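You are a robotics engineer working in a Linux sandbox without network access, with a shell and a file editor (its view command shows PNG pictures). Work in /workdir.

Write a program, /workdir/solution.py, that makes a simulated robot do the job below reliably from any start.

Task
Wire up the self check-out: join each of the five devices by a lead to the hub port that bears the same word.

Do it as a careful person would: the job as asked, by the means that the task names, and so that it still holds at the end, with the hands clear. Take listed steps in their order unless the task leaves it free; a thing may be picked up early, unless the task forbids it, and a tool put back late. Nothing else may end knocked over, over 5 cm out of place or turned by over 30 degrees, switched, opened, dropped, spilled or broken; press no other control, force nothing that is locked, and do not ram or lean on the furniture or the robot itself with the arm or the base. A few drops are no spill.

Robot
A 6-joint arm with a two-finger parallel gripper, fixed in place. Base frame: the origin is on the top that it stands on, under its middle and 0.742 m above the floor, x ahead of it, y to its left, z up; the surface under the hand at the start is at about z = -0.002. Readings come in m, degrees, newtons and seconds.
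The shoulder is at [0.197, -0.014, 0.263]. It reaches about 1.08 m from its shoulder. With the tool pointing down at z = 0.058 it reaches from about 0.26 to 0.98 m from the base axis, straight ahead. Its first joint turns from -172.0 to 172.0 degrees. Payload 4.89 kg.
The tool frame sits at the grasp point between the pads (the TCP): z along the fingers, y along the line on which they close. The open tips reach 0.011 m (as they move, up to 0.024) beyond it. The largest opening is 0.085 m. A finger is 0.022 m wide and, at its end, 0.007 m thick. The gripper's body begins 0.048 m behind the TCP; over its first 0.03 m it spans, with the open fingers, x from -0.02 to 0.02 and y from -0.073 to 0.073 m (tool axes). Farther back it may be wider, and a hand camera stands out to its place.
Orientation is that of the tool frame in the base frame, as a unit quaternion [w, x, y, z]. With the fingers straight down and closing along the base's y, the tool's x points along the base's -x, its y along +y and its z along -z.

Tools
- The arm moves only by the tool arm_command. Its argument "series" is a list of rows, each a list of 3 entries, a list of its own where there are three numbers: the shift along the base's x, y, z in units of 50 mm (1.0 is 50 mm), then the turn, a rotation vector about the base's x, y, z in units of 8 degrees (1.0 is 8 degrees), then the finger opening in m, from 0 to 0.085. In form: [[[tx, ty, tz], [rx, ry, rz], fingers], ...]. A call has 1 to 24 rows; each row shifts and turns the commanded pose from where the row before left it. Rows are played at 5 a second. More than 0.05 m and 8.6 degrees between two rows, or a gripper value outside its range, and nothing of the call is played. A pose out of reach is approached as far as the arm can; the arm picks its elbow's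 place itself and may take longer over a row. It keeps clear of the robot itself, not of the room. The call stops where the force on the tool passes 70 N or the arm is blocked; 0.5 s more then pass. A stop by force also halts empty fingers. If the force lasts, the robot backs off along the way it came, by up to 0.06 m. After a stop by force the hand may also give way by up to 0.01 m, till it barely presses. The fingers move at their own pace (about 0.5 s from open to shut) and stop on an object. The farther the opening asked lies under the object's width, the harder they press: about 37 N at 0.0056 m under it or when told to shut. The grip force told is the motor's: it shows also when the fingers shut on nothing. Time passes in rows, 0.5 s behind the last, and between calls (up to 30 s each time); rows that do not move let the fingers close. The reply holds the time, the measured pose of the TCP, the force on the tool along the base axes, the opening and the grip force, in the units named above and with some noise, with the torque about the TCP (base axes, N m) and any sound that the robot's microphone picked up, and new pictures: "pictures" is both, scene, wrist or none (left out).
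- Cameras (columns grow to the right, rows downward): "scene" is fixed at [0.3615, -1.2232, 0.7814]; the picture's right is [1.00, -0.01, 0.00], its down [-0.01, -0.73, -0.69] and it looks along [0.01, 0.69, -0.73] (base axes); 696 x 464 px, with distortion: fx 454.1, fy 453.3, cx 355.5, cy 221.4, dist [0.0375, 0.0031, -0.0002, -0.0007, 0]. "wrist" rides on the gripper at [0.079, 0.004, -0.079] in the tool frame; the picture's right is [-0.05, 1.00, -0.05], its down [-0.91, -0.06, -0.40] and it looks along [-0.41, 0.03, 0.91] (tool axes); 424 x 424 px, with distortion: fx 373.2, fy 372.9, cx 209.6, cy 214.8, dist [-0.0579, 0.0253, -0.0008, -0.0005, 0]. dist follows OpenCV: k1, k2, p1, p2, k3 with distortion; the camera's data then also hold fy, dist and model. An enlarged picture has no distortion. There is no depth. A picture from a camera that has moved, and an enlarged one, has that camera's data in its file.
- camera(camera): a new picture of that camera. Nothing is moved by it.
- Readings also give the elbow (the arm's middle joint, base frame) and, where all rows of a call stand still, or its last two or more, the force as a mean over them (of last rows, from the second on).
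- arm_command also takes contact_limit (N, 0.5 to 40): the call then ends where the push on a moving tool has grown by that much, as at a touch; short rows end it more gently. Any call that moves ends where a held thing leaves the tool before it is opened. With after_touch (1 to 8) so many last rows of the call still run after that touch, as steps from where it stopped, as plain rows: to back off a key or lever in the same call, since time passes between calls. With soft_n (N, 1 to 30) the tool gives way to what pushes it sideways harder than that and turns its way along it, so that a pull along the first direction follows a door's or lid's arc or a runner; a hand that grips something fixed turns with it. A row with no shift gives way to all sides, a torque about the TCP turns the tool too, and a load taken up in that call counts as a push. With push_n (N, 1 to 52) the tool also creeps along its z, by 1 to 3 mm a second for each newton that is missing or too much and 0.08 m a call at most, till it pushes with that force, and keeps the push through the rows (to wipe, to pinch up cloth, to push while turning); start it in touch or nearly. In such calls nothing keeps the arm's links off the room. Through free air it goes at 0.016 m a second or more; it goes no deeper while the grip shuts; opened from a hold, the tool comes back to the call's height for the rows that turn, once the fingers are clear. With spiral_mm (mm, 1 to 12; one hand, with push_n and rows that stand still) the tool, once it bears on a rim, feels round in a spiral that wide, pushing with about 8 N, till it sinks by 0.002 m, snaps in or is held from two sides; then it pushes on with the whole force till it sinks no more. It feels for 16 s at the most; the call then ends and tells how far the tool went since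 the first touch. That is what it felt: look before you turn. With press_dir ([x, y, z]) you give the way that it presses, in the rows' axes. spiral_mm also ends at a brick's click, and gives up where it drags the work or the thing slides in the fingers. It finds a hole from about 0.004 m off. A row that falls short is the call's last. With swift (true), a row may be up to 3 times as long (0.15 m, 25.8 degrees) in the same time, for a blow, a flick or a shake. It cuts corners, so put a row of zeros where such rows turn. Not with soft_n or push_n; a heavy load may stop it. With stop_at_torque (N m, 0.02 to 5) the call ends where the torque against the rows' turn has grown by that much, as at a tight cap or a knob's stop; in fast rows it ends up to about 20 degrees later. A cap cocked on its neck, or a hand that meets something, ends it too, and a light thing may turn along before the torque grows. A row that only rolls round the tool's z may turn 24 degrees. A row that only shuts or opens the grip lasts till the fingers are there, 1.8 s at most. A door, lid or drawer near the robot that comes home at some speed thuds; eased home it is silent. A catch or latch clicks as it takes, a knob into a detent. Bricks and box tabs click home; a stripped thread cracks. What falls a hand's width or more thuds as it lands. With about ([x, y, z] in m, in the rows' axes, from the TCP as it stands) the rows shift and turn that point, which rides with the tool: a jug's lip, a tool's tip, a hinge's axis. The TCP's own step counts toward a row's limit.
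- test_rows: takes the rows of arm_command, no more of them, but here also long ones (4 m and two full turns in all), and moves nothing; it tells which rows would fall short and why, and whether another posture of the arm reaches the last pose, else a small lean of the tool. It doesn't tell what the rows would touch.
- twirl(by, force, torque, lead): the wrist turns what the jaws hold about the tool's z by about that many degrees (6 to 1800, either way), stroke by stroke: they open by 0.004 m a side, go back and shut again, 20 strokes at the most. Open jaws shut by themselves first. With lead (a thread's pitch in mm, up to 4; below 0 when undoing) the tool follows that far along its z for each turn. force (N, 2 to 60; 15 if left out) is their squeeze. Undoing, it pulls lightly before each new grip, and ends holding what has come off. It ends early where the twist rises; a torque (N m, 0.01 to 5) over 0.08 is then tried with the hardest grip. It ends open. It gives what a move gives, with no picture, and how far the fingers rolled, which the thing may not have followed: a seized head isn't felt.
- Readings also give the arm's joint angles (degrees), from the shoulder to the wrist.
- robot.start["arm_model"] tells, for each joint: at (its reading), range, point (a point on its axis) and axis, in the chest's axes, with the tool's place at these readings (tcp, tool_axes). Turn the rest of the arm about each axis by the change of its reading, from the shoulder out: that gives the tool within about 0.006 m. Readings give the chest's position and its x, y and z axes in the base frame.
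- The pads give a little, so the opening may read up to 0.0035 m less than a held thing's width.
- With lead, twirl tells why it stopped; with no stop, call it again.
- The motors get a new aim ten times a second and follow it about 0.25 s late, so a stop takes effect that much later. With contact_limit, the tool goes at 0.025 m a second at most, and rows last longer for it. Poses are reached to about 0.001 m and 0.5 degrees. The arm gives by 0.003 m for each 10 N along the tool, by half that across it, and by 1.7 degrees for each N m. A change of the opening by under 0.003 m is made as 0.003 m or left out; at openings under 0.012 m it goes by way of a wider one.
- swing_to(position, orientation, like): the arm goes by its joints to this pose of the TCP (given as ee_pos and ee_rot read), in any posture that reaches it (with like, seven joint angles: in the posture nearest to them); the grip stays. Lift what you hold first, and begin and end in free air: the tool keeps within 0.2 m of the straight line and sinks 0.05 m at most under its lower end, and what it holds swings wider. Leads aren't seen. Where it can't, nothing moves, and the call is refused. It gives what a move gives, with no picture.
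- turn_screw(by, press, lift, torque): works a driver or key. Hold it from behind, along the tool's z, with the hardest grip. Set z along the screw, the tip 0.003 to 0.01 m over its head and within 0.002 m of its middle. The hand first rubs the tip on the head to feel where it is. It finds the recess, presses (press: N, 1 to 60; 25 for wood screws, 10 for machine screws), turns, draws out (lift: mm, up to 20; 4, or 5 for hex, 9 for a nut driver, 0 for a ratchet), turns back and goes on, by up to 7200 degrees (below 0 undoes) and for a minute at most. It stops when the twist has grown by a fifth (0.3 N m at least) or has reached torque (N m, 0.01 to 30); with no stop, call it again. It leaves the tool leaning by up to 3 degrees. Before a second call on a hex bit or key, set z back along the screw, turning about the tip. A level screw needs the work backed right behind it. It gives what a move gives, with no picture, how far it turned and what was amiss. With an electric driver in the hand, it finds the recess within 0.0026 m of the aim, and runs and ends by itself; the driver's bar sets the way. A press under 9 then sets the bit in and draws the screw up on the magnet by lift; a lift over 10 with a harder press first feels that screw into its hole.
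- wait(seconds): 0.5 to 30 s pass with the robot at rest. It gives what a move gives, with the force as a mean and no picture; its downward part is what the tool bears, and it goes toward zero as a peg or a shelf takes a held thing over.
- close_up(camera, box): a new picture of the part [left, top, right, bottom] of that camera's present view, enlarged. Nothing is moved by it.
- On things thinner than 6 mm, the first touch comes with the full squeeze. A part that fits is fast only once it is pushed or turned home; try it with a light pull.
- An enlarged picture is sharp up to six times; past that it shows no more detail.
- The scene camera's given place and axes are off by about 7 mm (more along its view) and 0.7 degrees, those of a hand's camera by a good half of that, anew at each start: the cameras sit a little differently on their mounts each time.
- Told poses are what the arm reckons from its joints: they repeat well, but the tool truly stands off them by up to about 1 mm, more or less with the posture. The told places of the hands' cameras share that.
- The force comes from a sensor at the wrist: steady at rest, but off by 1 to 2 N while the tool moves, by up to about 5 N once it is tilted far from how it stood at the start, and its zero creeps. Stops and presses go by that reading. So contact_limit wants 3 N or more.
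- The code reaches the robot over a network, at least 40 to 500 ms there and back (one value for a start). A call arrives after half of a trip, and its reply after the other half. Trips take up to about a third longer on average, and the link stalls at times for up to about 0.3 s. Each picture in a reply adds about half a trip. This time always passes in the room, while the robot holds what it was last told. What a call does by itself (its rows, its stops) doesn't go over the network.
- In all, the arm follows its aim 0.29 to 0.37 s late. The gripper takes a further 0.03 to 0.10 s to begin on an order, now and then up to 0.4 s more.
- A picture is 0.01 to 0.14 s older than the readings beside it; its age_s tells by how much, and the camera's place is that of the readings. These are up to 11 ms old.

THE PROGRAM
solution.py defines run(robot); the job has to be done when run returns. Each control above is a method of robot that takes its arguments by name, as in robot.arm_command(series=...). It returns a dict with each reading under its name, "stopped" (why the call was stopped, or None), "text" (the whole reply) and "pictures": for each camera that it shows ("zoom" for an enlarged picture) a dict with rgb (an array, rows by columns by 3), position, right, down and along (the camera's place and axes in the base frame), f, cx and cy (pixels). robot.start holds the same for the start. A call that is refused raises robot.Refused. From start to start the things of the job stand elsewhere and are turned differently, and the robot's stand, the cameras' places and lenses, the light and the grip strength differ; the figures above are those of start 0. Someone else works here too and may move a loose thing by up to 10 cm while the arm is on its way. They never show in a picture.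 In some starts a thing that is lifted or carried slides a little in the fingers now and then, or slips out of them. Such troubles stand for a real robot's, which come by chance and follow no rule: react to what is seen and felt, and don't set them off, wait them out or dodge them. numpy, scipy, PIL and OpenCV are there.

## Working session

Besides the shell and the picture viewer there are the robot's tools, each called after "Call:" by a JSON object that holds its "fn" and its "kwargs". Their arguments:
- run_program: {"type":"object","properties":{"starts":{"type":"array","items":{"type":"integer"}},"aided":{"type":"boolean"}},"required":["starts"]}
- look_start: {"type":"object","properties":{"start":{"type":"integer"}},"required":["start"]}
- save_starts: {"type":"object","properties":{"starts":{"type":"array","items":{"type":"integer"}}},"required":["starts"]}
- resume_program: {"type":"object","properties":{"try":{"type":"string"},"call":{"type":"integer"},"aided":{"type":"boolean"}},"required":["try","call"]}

Start 0 reads:
clock: 0.0
ee_pos: [0.1416, -0.512, 0.3661]
ee_rot: [0.0, 0.0, 1.0, 0.001]
ft_force: [0.0, 0.0, 0.0]
torque: [0.0, 0.0, 0.0]
grip_width: 0.0851
grip_force: 0.1
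joint angles: [-95.9, 2.3, 0.0, 99.4, 101.6, 90.0, -95.9]
elbow: [0.065, -0.0182, 0.6881]
chest position: [0.0, 0.0001, 0.263]
chest axes: [[1.0, 0.0, 0.0], [0.0, 1.0, 0.0], [0.0, 0.0, 1.0]]
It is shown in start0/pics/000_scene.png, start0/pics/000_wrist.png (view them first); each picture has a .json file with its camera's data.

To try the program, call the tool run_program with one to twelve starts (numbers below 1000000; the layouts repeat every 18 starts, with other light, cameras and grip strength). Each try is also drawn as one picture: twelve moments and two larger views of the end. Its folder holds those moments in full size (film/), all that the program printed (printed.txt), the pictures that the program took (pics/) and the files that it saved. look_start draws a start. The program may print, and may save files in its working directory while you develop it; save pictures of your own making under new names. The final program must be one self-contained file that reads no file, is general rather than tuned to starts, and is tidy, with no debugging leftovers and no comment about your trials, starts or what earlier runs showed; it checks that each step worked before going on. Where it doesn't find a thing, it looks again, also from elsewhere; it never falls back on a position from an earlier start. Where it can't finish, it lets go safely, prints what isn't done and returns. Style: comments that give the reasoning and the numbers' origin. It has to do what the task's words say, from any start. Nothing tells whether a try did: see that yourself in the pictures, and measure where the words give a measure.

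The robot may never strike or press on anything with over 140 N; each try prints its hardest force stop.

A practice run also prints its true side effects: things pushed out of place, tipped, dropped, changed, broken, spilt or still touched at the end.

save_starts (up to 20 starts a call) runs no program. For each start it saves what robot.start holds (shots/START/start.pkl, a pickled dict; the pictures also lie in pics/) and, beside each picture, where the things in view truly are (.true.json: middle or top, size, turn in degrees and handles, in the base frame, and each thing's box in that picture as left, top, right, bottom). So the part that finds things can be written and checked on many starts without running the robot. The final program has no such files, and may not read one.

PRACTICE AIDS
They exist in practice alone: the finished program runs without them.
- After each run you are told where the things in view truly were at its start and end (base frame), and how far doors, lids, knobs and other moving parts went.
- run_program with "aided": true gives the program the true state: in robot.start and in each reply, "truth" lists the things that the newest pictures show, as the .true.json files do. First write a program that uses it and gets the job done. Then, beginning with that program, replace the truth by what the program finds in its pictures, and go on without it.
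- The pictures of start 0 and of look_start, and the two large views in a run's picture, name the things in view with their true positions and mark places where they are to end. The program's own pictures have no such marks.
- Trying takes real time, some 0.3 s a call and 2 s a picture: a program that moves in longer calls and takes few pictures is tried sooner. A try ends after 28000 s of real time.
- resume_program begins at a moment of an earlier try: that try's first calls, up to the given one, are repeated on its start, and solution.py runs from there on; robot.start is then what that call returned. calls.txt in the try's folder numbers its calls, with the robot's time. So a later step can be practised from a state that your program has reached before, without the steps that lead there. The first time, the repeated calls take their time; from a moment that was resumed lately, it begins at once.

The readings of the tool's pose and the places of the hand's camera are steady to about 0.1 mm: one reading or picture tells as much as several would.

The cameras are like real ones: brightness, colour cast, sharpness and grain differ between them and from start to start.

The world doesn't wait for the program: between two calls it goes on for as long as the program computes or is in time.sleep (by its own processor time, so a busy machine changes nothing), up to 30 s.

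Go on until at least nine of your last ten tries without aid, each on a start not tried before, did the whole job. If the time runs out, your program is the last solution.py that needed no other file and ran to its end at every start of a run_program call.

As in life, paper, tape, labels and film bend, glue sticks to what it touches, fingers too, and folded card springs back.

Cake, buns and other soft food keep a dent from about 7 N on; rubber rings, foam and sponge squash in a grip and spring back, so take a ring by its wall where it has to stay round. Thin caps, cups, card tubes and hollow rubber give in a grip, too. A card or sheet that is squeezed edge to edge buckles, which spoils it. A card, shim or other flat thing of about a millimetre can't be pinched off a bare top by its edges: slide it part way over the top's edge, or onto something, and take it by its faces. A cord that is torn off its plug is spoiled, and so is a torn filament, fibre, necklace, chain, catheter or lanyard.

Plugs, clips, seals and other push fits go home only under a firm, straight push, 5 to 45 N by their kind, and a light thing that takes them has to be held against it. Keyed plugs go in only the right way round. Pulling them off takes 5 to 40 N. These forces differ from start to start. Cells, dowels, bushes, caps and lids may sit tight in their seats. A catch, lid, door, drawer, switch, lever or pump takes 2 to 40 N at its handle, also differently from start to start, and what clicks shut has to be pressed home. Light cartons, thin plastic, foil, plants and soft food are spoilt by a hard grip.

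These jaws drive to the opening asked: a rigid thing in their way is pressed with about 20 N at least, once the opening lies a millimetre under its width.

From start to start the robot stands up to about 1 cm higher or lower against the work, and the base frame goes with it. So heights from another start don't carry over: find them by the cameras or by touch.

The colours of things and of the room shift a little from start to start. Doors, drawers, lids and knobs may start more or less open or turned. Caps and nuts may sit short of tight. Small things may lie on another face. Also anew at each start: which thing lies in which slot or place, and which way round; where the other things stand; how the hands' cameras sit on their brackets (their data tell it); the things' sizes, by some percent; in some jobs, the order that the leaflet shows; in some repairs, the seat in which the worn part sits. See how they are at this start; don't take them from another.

```bash
cd /workdir; ls -laR . | head -50; cat start0/pics/*.json; nproc; free -g; python3 -c "import cv2, scipy, numpy, PIL; print(cv2.__version__, scipy.__version__, numpy.__version__, PIL.__version__)"; python3 --version; pip list 2>/dev/null
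```

```text
.:
total 16
drwxr-xr-x  4 agent agent 4096 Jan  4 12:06 .
drwxr-xr-x 22 root  root  4096 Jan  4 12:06 ..
drwxr-xr-x  2 agent agent 4096 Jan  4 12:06 pics
drwxr-xr-x  3 agent agent 4096 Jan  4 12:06 start0

./pics:
total 8
drwxr-xr-x 2 agent agent 4096 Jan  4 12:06 .
drwxr-xr-x 4 agent agent 4096 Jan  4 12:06 ..

./start0:
total 12
drwxr-xr-x 3 agent agent 4096 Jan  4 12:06 .
drwxr-xr-x 4 agent agent 4096 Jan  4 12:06 ..
drwxr-xr-x 2 agent agent 4096 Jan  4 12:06 pics

./start0/pics:
total 780
drwxr-xr-x 2 agent agent   4096 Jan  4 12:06 .
drwxr-xr-x 3 agent agent   4096 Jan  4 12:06 ..
-rw-r--r-- 1 agent agent    277 Jan  1  1970 000_scene.json
-rw-r--r-- 1 agent agent 519486 Jan  1  1970 000_scene.png
-rw-r--r-- 1 agent agent    277 Jan  1  1970 000_wrist.json
-rw-r--r-- 1 agent agent 260844 Jan  1  1970 000_wrist.png
{"position": [0.3615, -1.2232, 0.7814], "right": [0.9999, -0.0122, 0.0], "down": [-0.0089, -0.7284, -0.6851], "along": [0.0084, 0.685, -0.7285], "f": 454.1, "cx": 355.5, "cy": 221.4, "fy": 453.3, "dist": [0.0375, 0.0031, -0.0002, -0.0007, 0], "model": "radial", "age_s": 0.023}{"position": [0.063, -0.5077, 0.4467], "right": [0.0451, 0.9974, 0.0551], "down": [0.9134, -0.0635, 0.4021], "along": [0.4046, 0.0321, -0.914], "f": 373.2, "cx": 209.6, "cy": 214.8, "fy": 372.9, "dist": [-0.0579, 0.0253, -0.0008, -0.0005, 0], "model": "radial", "age_s": 0.037}2
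               total        used        free      shared  buff/cache   available
Mem:               3           0           3           0           0           3
Swap:              0           0           0
4.12.0 1.16.1 2.3.5 12.3.0
Python 3.13.15
```

View /workdir/start0/pics/000_scene.png

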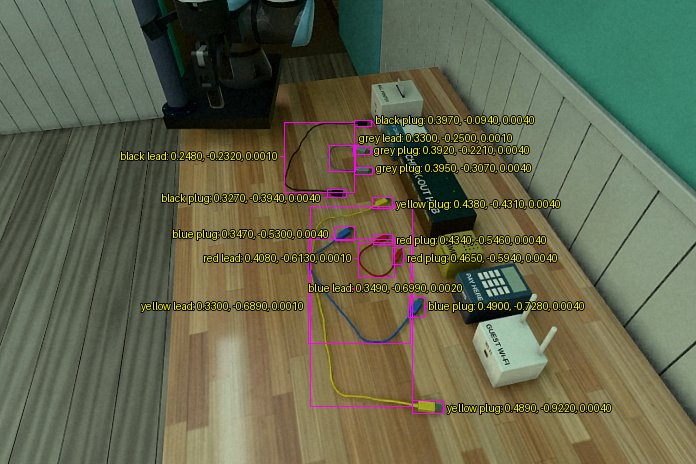

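View /workdir/start0/pics/000_wrist.png

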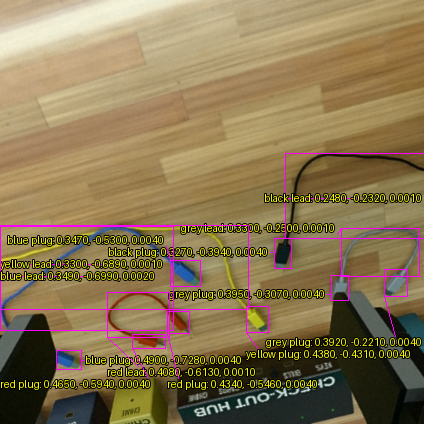

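Call:
{"fn": "save_starts", "kwargs": {"starts": [0,1,2,3,4,5,6,7,8,9,10,11,12,13,14,15,16,17]}}

```text
shots/0: start.pkl, pics/000_scene.true.json, pics/000_wrist.true.json
shots/1: start.pkl, pics/000_scene.true.json, pics/000_wrist.true.json
shots/2: start.pkl, pics/000_scene.true.json, pics/000_wrist.true.json
shots/3: start.pkl, pics/000_scene.true.json, pics/000_wrist.true.json
shots/4: start.pkl, pics/000_scene.true.json, pics/000_wrist.true.json
shots/5: start.pkl, pics/000_scene.true.json, pics/000_wrist.true.json
shots/6: start.pkl, pics/000_scene.true.json, pics/000_wrist.true.json
shots/7: start.pkl, pics/000_scene.true.json, pics/000_wrist.true.json
shots/8: start.pkl, pics/000_scene.true.json, pics/000_wrist.true.json
shots/9: start.pkl, pics/000_scene.true.json, pics/000_wrist.true.json
shots/10: start.pkl, pics/000_scene.true.json, pics/000_wrist.true.json
shots/11: start.pkl, pics/000_scene.true.json, pics/000_wrist.true.json
shots/12: start.pkl, pics/000_scene.true.json, pics/000_wrist.true.json
shots/13: start.pkl, pics/000_scene.true.json, pics/000_wrist.true.json
shots/14: start.pkl, pics/000_scene.true.json, pics/000_wrist.true.json
shots/15: start.pkl, pics/000_scene.true.json, pics/000_wrist.true.json
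shots/16: start.pkl, pics/000_scene.true.json, pics/000_wrist.true.json
shots/17: start.pkl, pics/000_scene.true.json, pics/000_wrist.true.json
```

```bash
cd /workdir; ls -R shots | head -40; cat shots/0/pics/*.true.json
```

```text
shots:
0
1
10
11
12
13
14
15
16
17
2
3
4
5
6
7
8
9

shots/0:
pics
start.pkl

shots/0/pics:
000_scene.json
000_scene.png
000_scene.true.json
000_wrist.json
000_wrist.png
000_wrist.true.json

shots/1:
pics
start.pkl

shots/1/pics:
000_scene.json
000_scene.png
000_scene.true.json
{"time_s": 0.0, "things": [{"name": "grey lead", "centre": [0.33, -0.25, 0.001], "corners": [[0.372, -0.211, 0.003], [0.314, -0.206, 0.0], [0.319, -0.292, 0.0], [0.374, -0.305, 0.003]], "top_z": 0.003, "box": [329, 145, 355, 171]}, {"name": "grey plug", "centre": [0.395, -0.307, 0.004], "size": [0.017, 0.01, 0.047], "yaw": -95.0, "tilt": 90, "foot_top_z": [-0.002, 0.009], "box": [354, 167, 372, 174]}, {"name": "grey plug", "centre": [0.392, -0.221, 0.004], "size": [0.017, 0.01, 0.047], "yaw": -117.0, "tilt": 90, "foot_top_z": [-0.002, 0.009], "box": [353, 146, 370, 154]}, {"name": "black lead", "centre": [0.248, -0.232, 0.001], "corners": [[0.376, -0.095, 0.003], [0.273, -0.098, 0.0], [0.196, -0.357, 0.0], [0.306, -0.39, 0.003]], "top_z": 0.003, "box": [284, 122, 354, 192]}, {"name": "black plug", "centre": [0.327, -0.394, 0.004], "size": [0.017, 0.01, 0.047], "yaw": -102.0, "tilt": 90, "foot_top_z": [-0.002, 0.009], "box": [327, 189, 346, 197]}, {"name": "black plug", "centre": [0.397, -0.094, 0.004], "size": [0.017, 0.01, 0.047], "yaw": -88.0, "tilt": 90, "foot_top_z": [-0.002, 0.009], "box": [354, 120, 371, 126]}, {"name": "yellow lead", "centre": [0.33, -0.689, 0.001], "corners": [[0.418, -0.443, 0.004], [0.294, -0.491, 0.0], [0.342, -0.897, 0.0], [0.466, -0.919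, 0.004]], "top_z": 0.004, "box": [310, 206, 412, 406]}, {"name": "yellow plug", "centre": [0.438, -0.431, 0.004], "size": [0.015, 0.012, 0.051], "yaw": -58.0, "tilt": 90, "foot_top_z": [-0.002, 0.011], "box": [372, 197, 392, 208]}, {"name": "yellow plug", "centre": [0.489, -0.922, 0.004], "size": [0.015, 0.012, 0.051], "yaw": -98.0, "tilt": 90, "foot_top_z": [-0.002, 0.011], "box": [412, 400, 443, 413]}, {"name": "blue lead", "centre": [0.349, -0.699, 0.002], "corners": [[0.476, -0.747, 0.004], [0.329, -0.546, 0.004], [0.272, -0.61, 0.005], [0.398, -0.8, 0.0]], "top_z": 0.005, "box": [308, 239, 410, 343]}, {"name": "blue plug", "centre": [0.347, -0.53, 0.004], "size": [0.015, 0.012, 0.051], "yaw": -48.0, "tilt": 90, "foot_top_z": [-0.002, 0.011], "box": [335, 226, 354, 240]}, {"name": "blue plug", "centre": [0.49, -0.728, 0.004], "size": [0.015, 0.012, 0.051], "yaw": -36.0, "tilt": 90, "foot_top_z": [-0.002, 0.011], "box": [408, 297, 424, 317]}, {"name": "red lead", "centre": [0.408, -0.613, 0.001], "corners": [[0.455, -0.616, 0.004], [0.413, -0.559, 0.004], [0.38, -0.596, 0.0], [0.419, -0.648, 0.0]], "top_z": 0.004, "box": [358, 242, 394, 277]}, {"name": "red plug", "centre": [0.434, -0.546, 0.004], "size": [0.011, 0.011, 0.052], "yaw": -58.0, "tilt": 90, "foot_top_z": [-0.002, 0.01], "box": [373, 234, 392, 244]}, {"name": "red plug", "centre": [0.465, -0.594, 0.004], "size": [0.011, 0.011, 0.052], "yaw": -25.0, "tilt": 90, "foot_top_z": [-0.002, 0.01], "box": [392, 247, 403, 264]}]}{"time_s": 0.0, "things": [{"name": "grey lead", "centre": [0.33, -0.25, 0.001], "corners": [[0.372, -0.211, 0.003], [0.314, -0.206, 0.0], [0.319, -0.292, 0.0], [0.374, -0.305, 0.003]], "top_z": 0.003, "box": [341, 228, 419, 276]}, {"name": "grey plug", "centre": [0.395, -0.307, 0.004], "size":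 [0.017, 0.01, 0.047], "yaw": -95.0, "tilt": 90, "foot_top_z": [-0.002, 0.009], "box": [331, 275, 348, 300]}, {"name": "grey plug", "centre": [0.392, -0.221, 0.004], "size": [0.017, 0.01, 0.047], "yaw": -117.0, "tilt": 90, "foot_top_z": [-0.002, 0.009], "box": [384, 269, 407, 296]}, {"name": "black lead", "centre": [0.248, -0.232, 0.001], "corners": [[0.376, -0.095, 0.003], [0.273, -0.098, 0.0], [0.196, -0.357, 0.0], [0.306, -0.39, 0.003]], "top_z": 0.003, "box": [285, 153, 429, 238]}, {"name": "black plug", "centre": [0.327, -0.394, 0.004], "size": [0.017, 0.01, 0.047], "yaw": -102.0, "tilt": 90, "foot_top_z": [-0.002, 0.009], "box": [274, 238, 291, 268]}, {"name": "black plug", "centre": [0.397, -0.094, 0.004], "size": [0.017, 0.01, 0.047], "yaw": -88.0, "tilt": 90, "foot_top_z": [-0.002, 0.009]}, {"name": "yellow lead", "centre": [0.33, -0.689, 0.001], "corners": [[0.418, -0.443, 0.004], [0.294, -0.491, 0.0], [0.342, -0.897, 0.0], [0.466, -0.919, 0.004]], "top_z": 0.004, "box": [-10, 225, 248, 309]}, {"name": "yellow plug", "centre": [0.438, -0.431, 0.004], "size": [0.015, 0.012, 0.051], "yaw": -58.0, "tilt": 90, "foot_top_z": [-0.002, 0.011], "box": [246, 306, 268, 332]}, {"name": "yellow plug", "centre": [0.489, -0.922, 0.004], "size": [0.015, 0.012, 0.051], "yaw": -98.0, "tilt": 90, "foot_top_z": [-0.002, 0.011]}, {"name": "blue lead", "centre": [0.349, -0.699, 0.002], "corners": [[0.476, -0.747, 0.004], [0.329, -0.546, 0.004], [0.272, -0.61, 0.005], [0.398, -0.8, 0.0]], "top_z": 0.005, "box": [0, 226, 173, 330]}, {"name": "blue plug", "centre": [0.347, -0.53, 0.004], "size": [0.015, 0.012, 0.051], "yaw": -48.0, "tilt": 90, "foot_top_z": [-0.002, 0.011], "box": [170, 260, 200, 286]}, {"name": "blue plug", "centre": [0.49, -0.728, 0.004], "size": [0.015, 0.012, 0.051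], "yaw": -36.0, "tilt": 90, "foot_top_z": [-0.002, 0.011], "box": [56, 350, 81, 369]}, {"name": "red lead", "centre": [0.408, -0.613, 0.001], "corners": [[0.455, -0.616, 0.004], [0.413, -0.559, 0.004], [0.38, -0.596, 0.0], [0.419, -0.648, 0.0]], "top_z": 0.004, "box": [107, 292, 169, 337]}, {"name": "red plug", "centre": [0.434, -0.546, 0.004], "size": [0.011, 0.011, 0.052], "yaw": -58.0, "tilt": 90, "foot_top_z": [-0.002, 0.01], "box": [167, 311, 189, 333]}, {"name": "red plug", "centre": [0.465, -0.594, 0.004], "size": [0.011, 0.011, 0.052], "yaw": -25.0, "tilt": 90, "foot_top_z": [-0.002, 0.01], "box": [132, 334, 165, 348]}]}
```

```bash
cd /workdir; mkdir -p v; cat > v/mk.py <<'E'
import pickle, numpy as np, cv2
S=[pickle.load(open(f'shots/{i}/start.pkl','rb')) for i in range(18)]
s=S[0]
for k,v in s.items():
    if k!='pictures': print(k,v)
for c,p in s['pictures'].items(): print(c,{k:(v if k!='rgb' else v.shape) for k,v in p.items()})
for j in range(3):
    ims=[S[i]['pictures']['scene']['rgb'] for i in range(6*j,6*j+6)]
    m=np.vstack([np.hstack(ims[0:2]),np.hstack(ims[2:4]),np.hstack(ims[4:6])])
    cv2.imwrite(f'v/sc{j}.png',m[...,::-1])
for i,s in enumerate(S): print(i,s['ee_pos'],s['ee_rot'],s['pictures']['scene']['position'],s['pictures']['scene']['f'],s['pictures']['wrist']['position'],s['pictures']['wrist']['f'],s['pictures']['wrist']['along'])
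E
python3 v/mk.py
```

```text
stopped None
text clock: 0.0
ee_pos: [0.1416, -0.512, 0.3661]
ee_rot: [0.0, 0.0, 1.0, 0.001]
ft_force: [0.0, 0.0, 0.0]
torque: [0.0, 0.0, 0.0]
grip_width: 0.0851
grip_force: 0.1
joint angles: [-95.9, 2.3, 0.0, 99.4, 101.6, 90.0, -95.9]
elbow: [0.065, -0.0182, 0.6881]
chest position: [0.0, 0.0001, 0.263]
chest axes: [[1.0, 0.0, 0.0], [0.0, 1.0, 0.0], [0.0, 0.0, 1.0]]
clock 0.0
ee_pos [0.1416, -0.512, 0.3661]
ee_rot [0.0, 0.0, 1.0, 0.001]
ft_force [0.0, 0.0, 0.0]
torque [0.0, 0.0, 0.0]
grip_width 0.0851
grip_force 0.1
joint angles [-95.9, 2.3, 0.0, 99.4, 101.6, 90.0, -95.9]
elbow [0.065, -0.0182, 0.6881]
chest position [0.0, 0.0001, 0.263]
chest axes [[1.0, 0.0, 0.0], [0.0, 1.0, 0.0], [0.0, 0.0, 1.0]]
arm_model {'at': [-95.91, 2.31, 0.0, 99.39, 101.64, 89.99, -95.9], 'range': [[-170.0, 170.0], [-95.0, 112.0], [0.0, 0.0], [2.0, 164.0], [-66.0, 273.0], [-170.0, 170.0], [-175.0, 175.0]], 'point': [[0.06, 0.0, 0.0], [0.1973, -0.0142, 0.0], [0.1973, -0.0142, 0.0], [0.0652, -0.0178, 0.4247], [0.0256, -0.3996, 0.3452], [0.152, -0.4127, 0.3452], [0.1417, -0.512, 0.2451]], 'axis': [[0.0, 0.0, 1.0], [0.9947, -0.1031, 0.0], [0.0, 0.0, 0.0], [0.9947, -0.1031, 0.0], [-0.9947, 0.1031, 0.0], [0.1031, 0.9947, 0.001], [0.0003, 0.001, -1.0]], 'slides': [False, False, False, False, False, False, False], 'tcp': [0.1417, -0.5119, 0.1031], 'tool_axes': [[-1.0, 0.0002, -0.0003], [0.0002, 1.0, 0.001], [0.0003, 0.001, -1.0]]}
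scene {'position': array([ 0.3615, -1.2232,  0.7814]), 'right': array([ 0.9999, -0.0122,  0.    ]), 'down': array([-0.0089, -0.7284, -0.6851]), 'along': array([ 0.0084,  0.685 , -0.7285]), 'f': 454.1, 'cx': 355.5, 'cy': 221.4, 'fy': 453.3, 'dist': array([ 0.0375,  0.0031, -0.0002, -0.0007,  0.    ]), 'model': 'radial', 'age_s': 0.023, 'rgb': (464, 696, 3)}
wrist {'position': array([ 0.063 , -0.5077,  0.4467]), 'right': array([0.0451, 0.9974, 0.0551]), 'down': array([ 0.9134, -0.0635,  0.4021]), 'along': array([ 0.4046,  0.0321, -0.914 ]), 'f': 373.2, 'cx': 209.6, 'cy': 214.8, 'fy': 372.9, 'dist': array([-0.0579,  0.0253, -0.0008, -0.0005,  0.    ]), 'model': 'radial', 'age_s': 0.037, 'rgb': (424, 424, 3)}
0 [0.1416, -0.512, 0.3661] [0.0, 0.0, 1.0, 0.001] [ 0.3615 -1.2232  0.7814] 454.1 [ 0.063  -0.5077  0.4467] 373.2 [ 0.4046  0.0321 -0.914 ]
1 [0.3136, -0.4969, 0.2757] [0.0, -0.001, 1.0, 0.0] [-0.3173 -0.8956  0.8502] 536.3 [ 0.2396 -0.5     0.3548] 385.8 [ 0.4505 -0.0519 -0.8912]
2 [0.3063, -0.3276, 0.3474] [-0.001, -0.001, 1.0, -0.001] [0.4765 0.3981 0.6881] 608.4 [ 0.2256 -0.3274  0.4288] 347.5 [ 0.3918 -0.057  -0.9183]
3 [0.0857, -0.6013, 0.3583] [0.0, 0.0, 1.0, 0.0] [1.0459 0.249  1.0529] 632.9 [ 0.0064 -0.6059  0.4438] 369.3 [ 0.4528 -0.061  -0.8895]
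4 [0.2144, -0.4541, 0.2811] [0.0, 0.0, 1.0, 0.0] [ 1.2314 -0.1465  0.6386] 478.3 [ 0.1377 -0.4533  0.3612] 387.4 [ 0.3918  0.0332 -0.9194]
5 [0.2978, -0.4262, 0.3119] [0.0, 0.0, 1.0, 0.0] [0.6619 0.2393 0.866 ] 585.8 [ 0.2135 -0.4206  0.395 ] 359.2 [ 0.4226  0.0403 -0.9054]
6 [0.2294, -0.5512, 0.3619] [0.0, 0.0, 1.0, 0.0] [0.5218 0.179  0.8627] 645.6 [ 0.1465 -0.5494  0.4424] 350.7 [ 0.3531  0.024  -0.9353]
7 [0.6198, 0.0337, 0.3064] [0.0, 0.0, 1.0, 0.0] [1.1682 0.4185 0.4027] 620.8 [0.5422 0.0403 0.3857] 364.7 [ 3.952e-01 -9.000e-04 -9.186e-01]
8 [0.4158, -0.4712, 0.3468] [0.0, -0.002, 1.0, -0.001] [-0.2946 -0.6555  0.8211] 564.4 [ 0.34   -0.4758  0.427 ] 385.7 [ 0.5032 -0.0685 -0.8615]
9 [0.5158, -0.3628, 0.3424] [0.0, 0.0, 1.0, 0.0] [-0.3085 -0.7266  0.9515] 552.1 [ 0.4317 -0.3562  0.424 ] 342.0 [ 0.3886 -0.0019 -0.9214]
10 [0.4287, -0.1682, 0.2617] [0.0, 0.0, 1.0, 0.0] [1.0712 0.2383 0.6323] 519.7 [ 0.3501 -0.1668  0.3419] 343.3 [ 0.4822 -0.0438 -0.875 ]
11 [0.0464, -0.5877, 0.3718] [0.0, 0.0, 1.0, 0.0] [-0.3462 -1.1066  0.3729] 594.6 [-0.0314 -0.5841  0.4517] 385.1 [ 0.4114 -0.0121 -0.9113]
12 [0.3148, -0.4623, 0.3319] [0.0, 0.001, 1.0, 0.001] [-0.2901 -1.2879  0.979 ] 652.0 [ 0.238  -0.4624  0.4143] 331.6 [ 0.4056  0.0652 -0.9117]
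13 [0.1865, -0.5941, 0.3259] [0.0, 0.0, 1.0, 0.0] [1.0354 0.0946 0.6812] 579.4 [ 0.1069 -0.5891  0.4098] 379.1 [ 0.3901 -0.0656 -0.9185]
14 [0.1537, -0.5537, 0.3326] [0.0, 0.0, 1.0, 0.0] [-0.3089 -0.9927  0.6731] 588.5 [ 0.0709 -0.5525  0.4147] 353.2 [ 0.4324 -0.007  -0.9016]
15 [-0.0466, -0.5584, 0.2748] [-0.001, 0.001, 1.0, 0.0] [-0.1475 -1.4445  0.8954] 626.6 [-0.1258 -0.5557  0.3584] 360.9 [ 0.4794 -0.0069 -0.8776]
16 [0.5051, -0.0728, 0.3201] [0.0, 0.0, 1.0, 0.0] [ 1.1104 -0.3507  0.9207] 422.4 [ 0.4267 -0.0761  0.3995] 338.6 [ 0.4185 -0.0264 -0.9079]
17 [0.3339, -0.3839, 0.3592] [0.0, -0.001, 1.0, 0.0] [1.0861 0.2777 0.6237] 546.9 [ 0.2542 -0.3875  0.442 ] 357.8 [ 0.3833 -0.0114 -0.9235]
```

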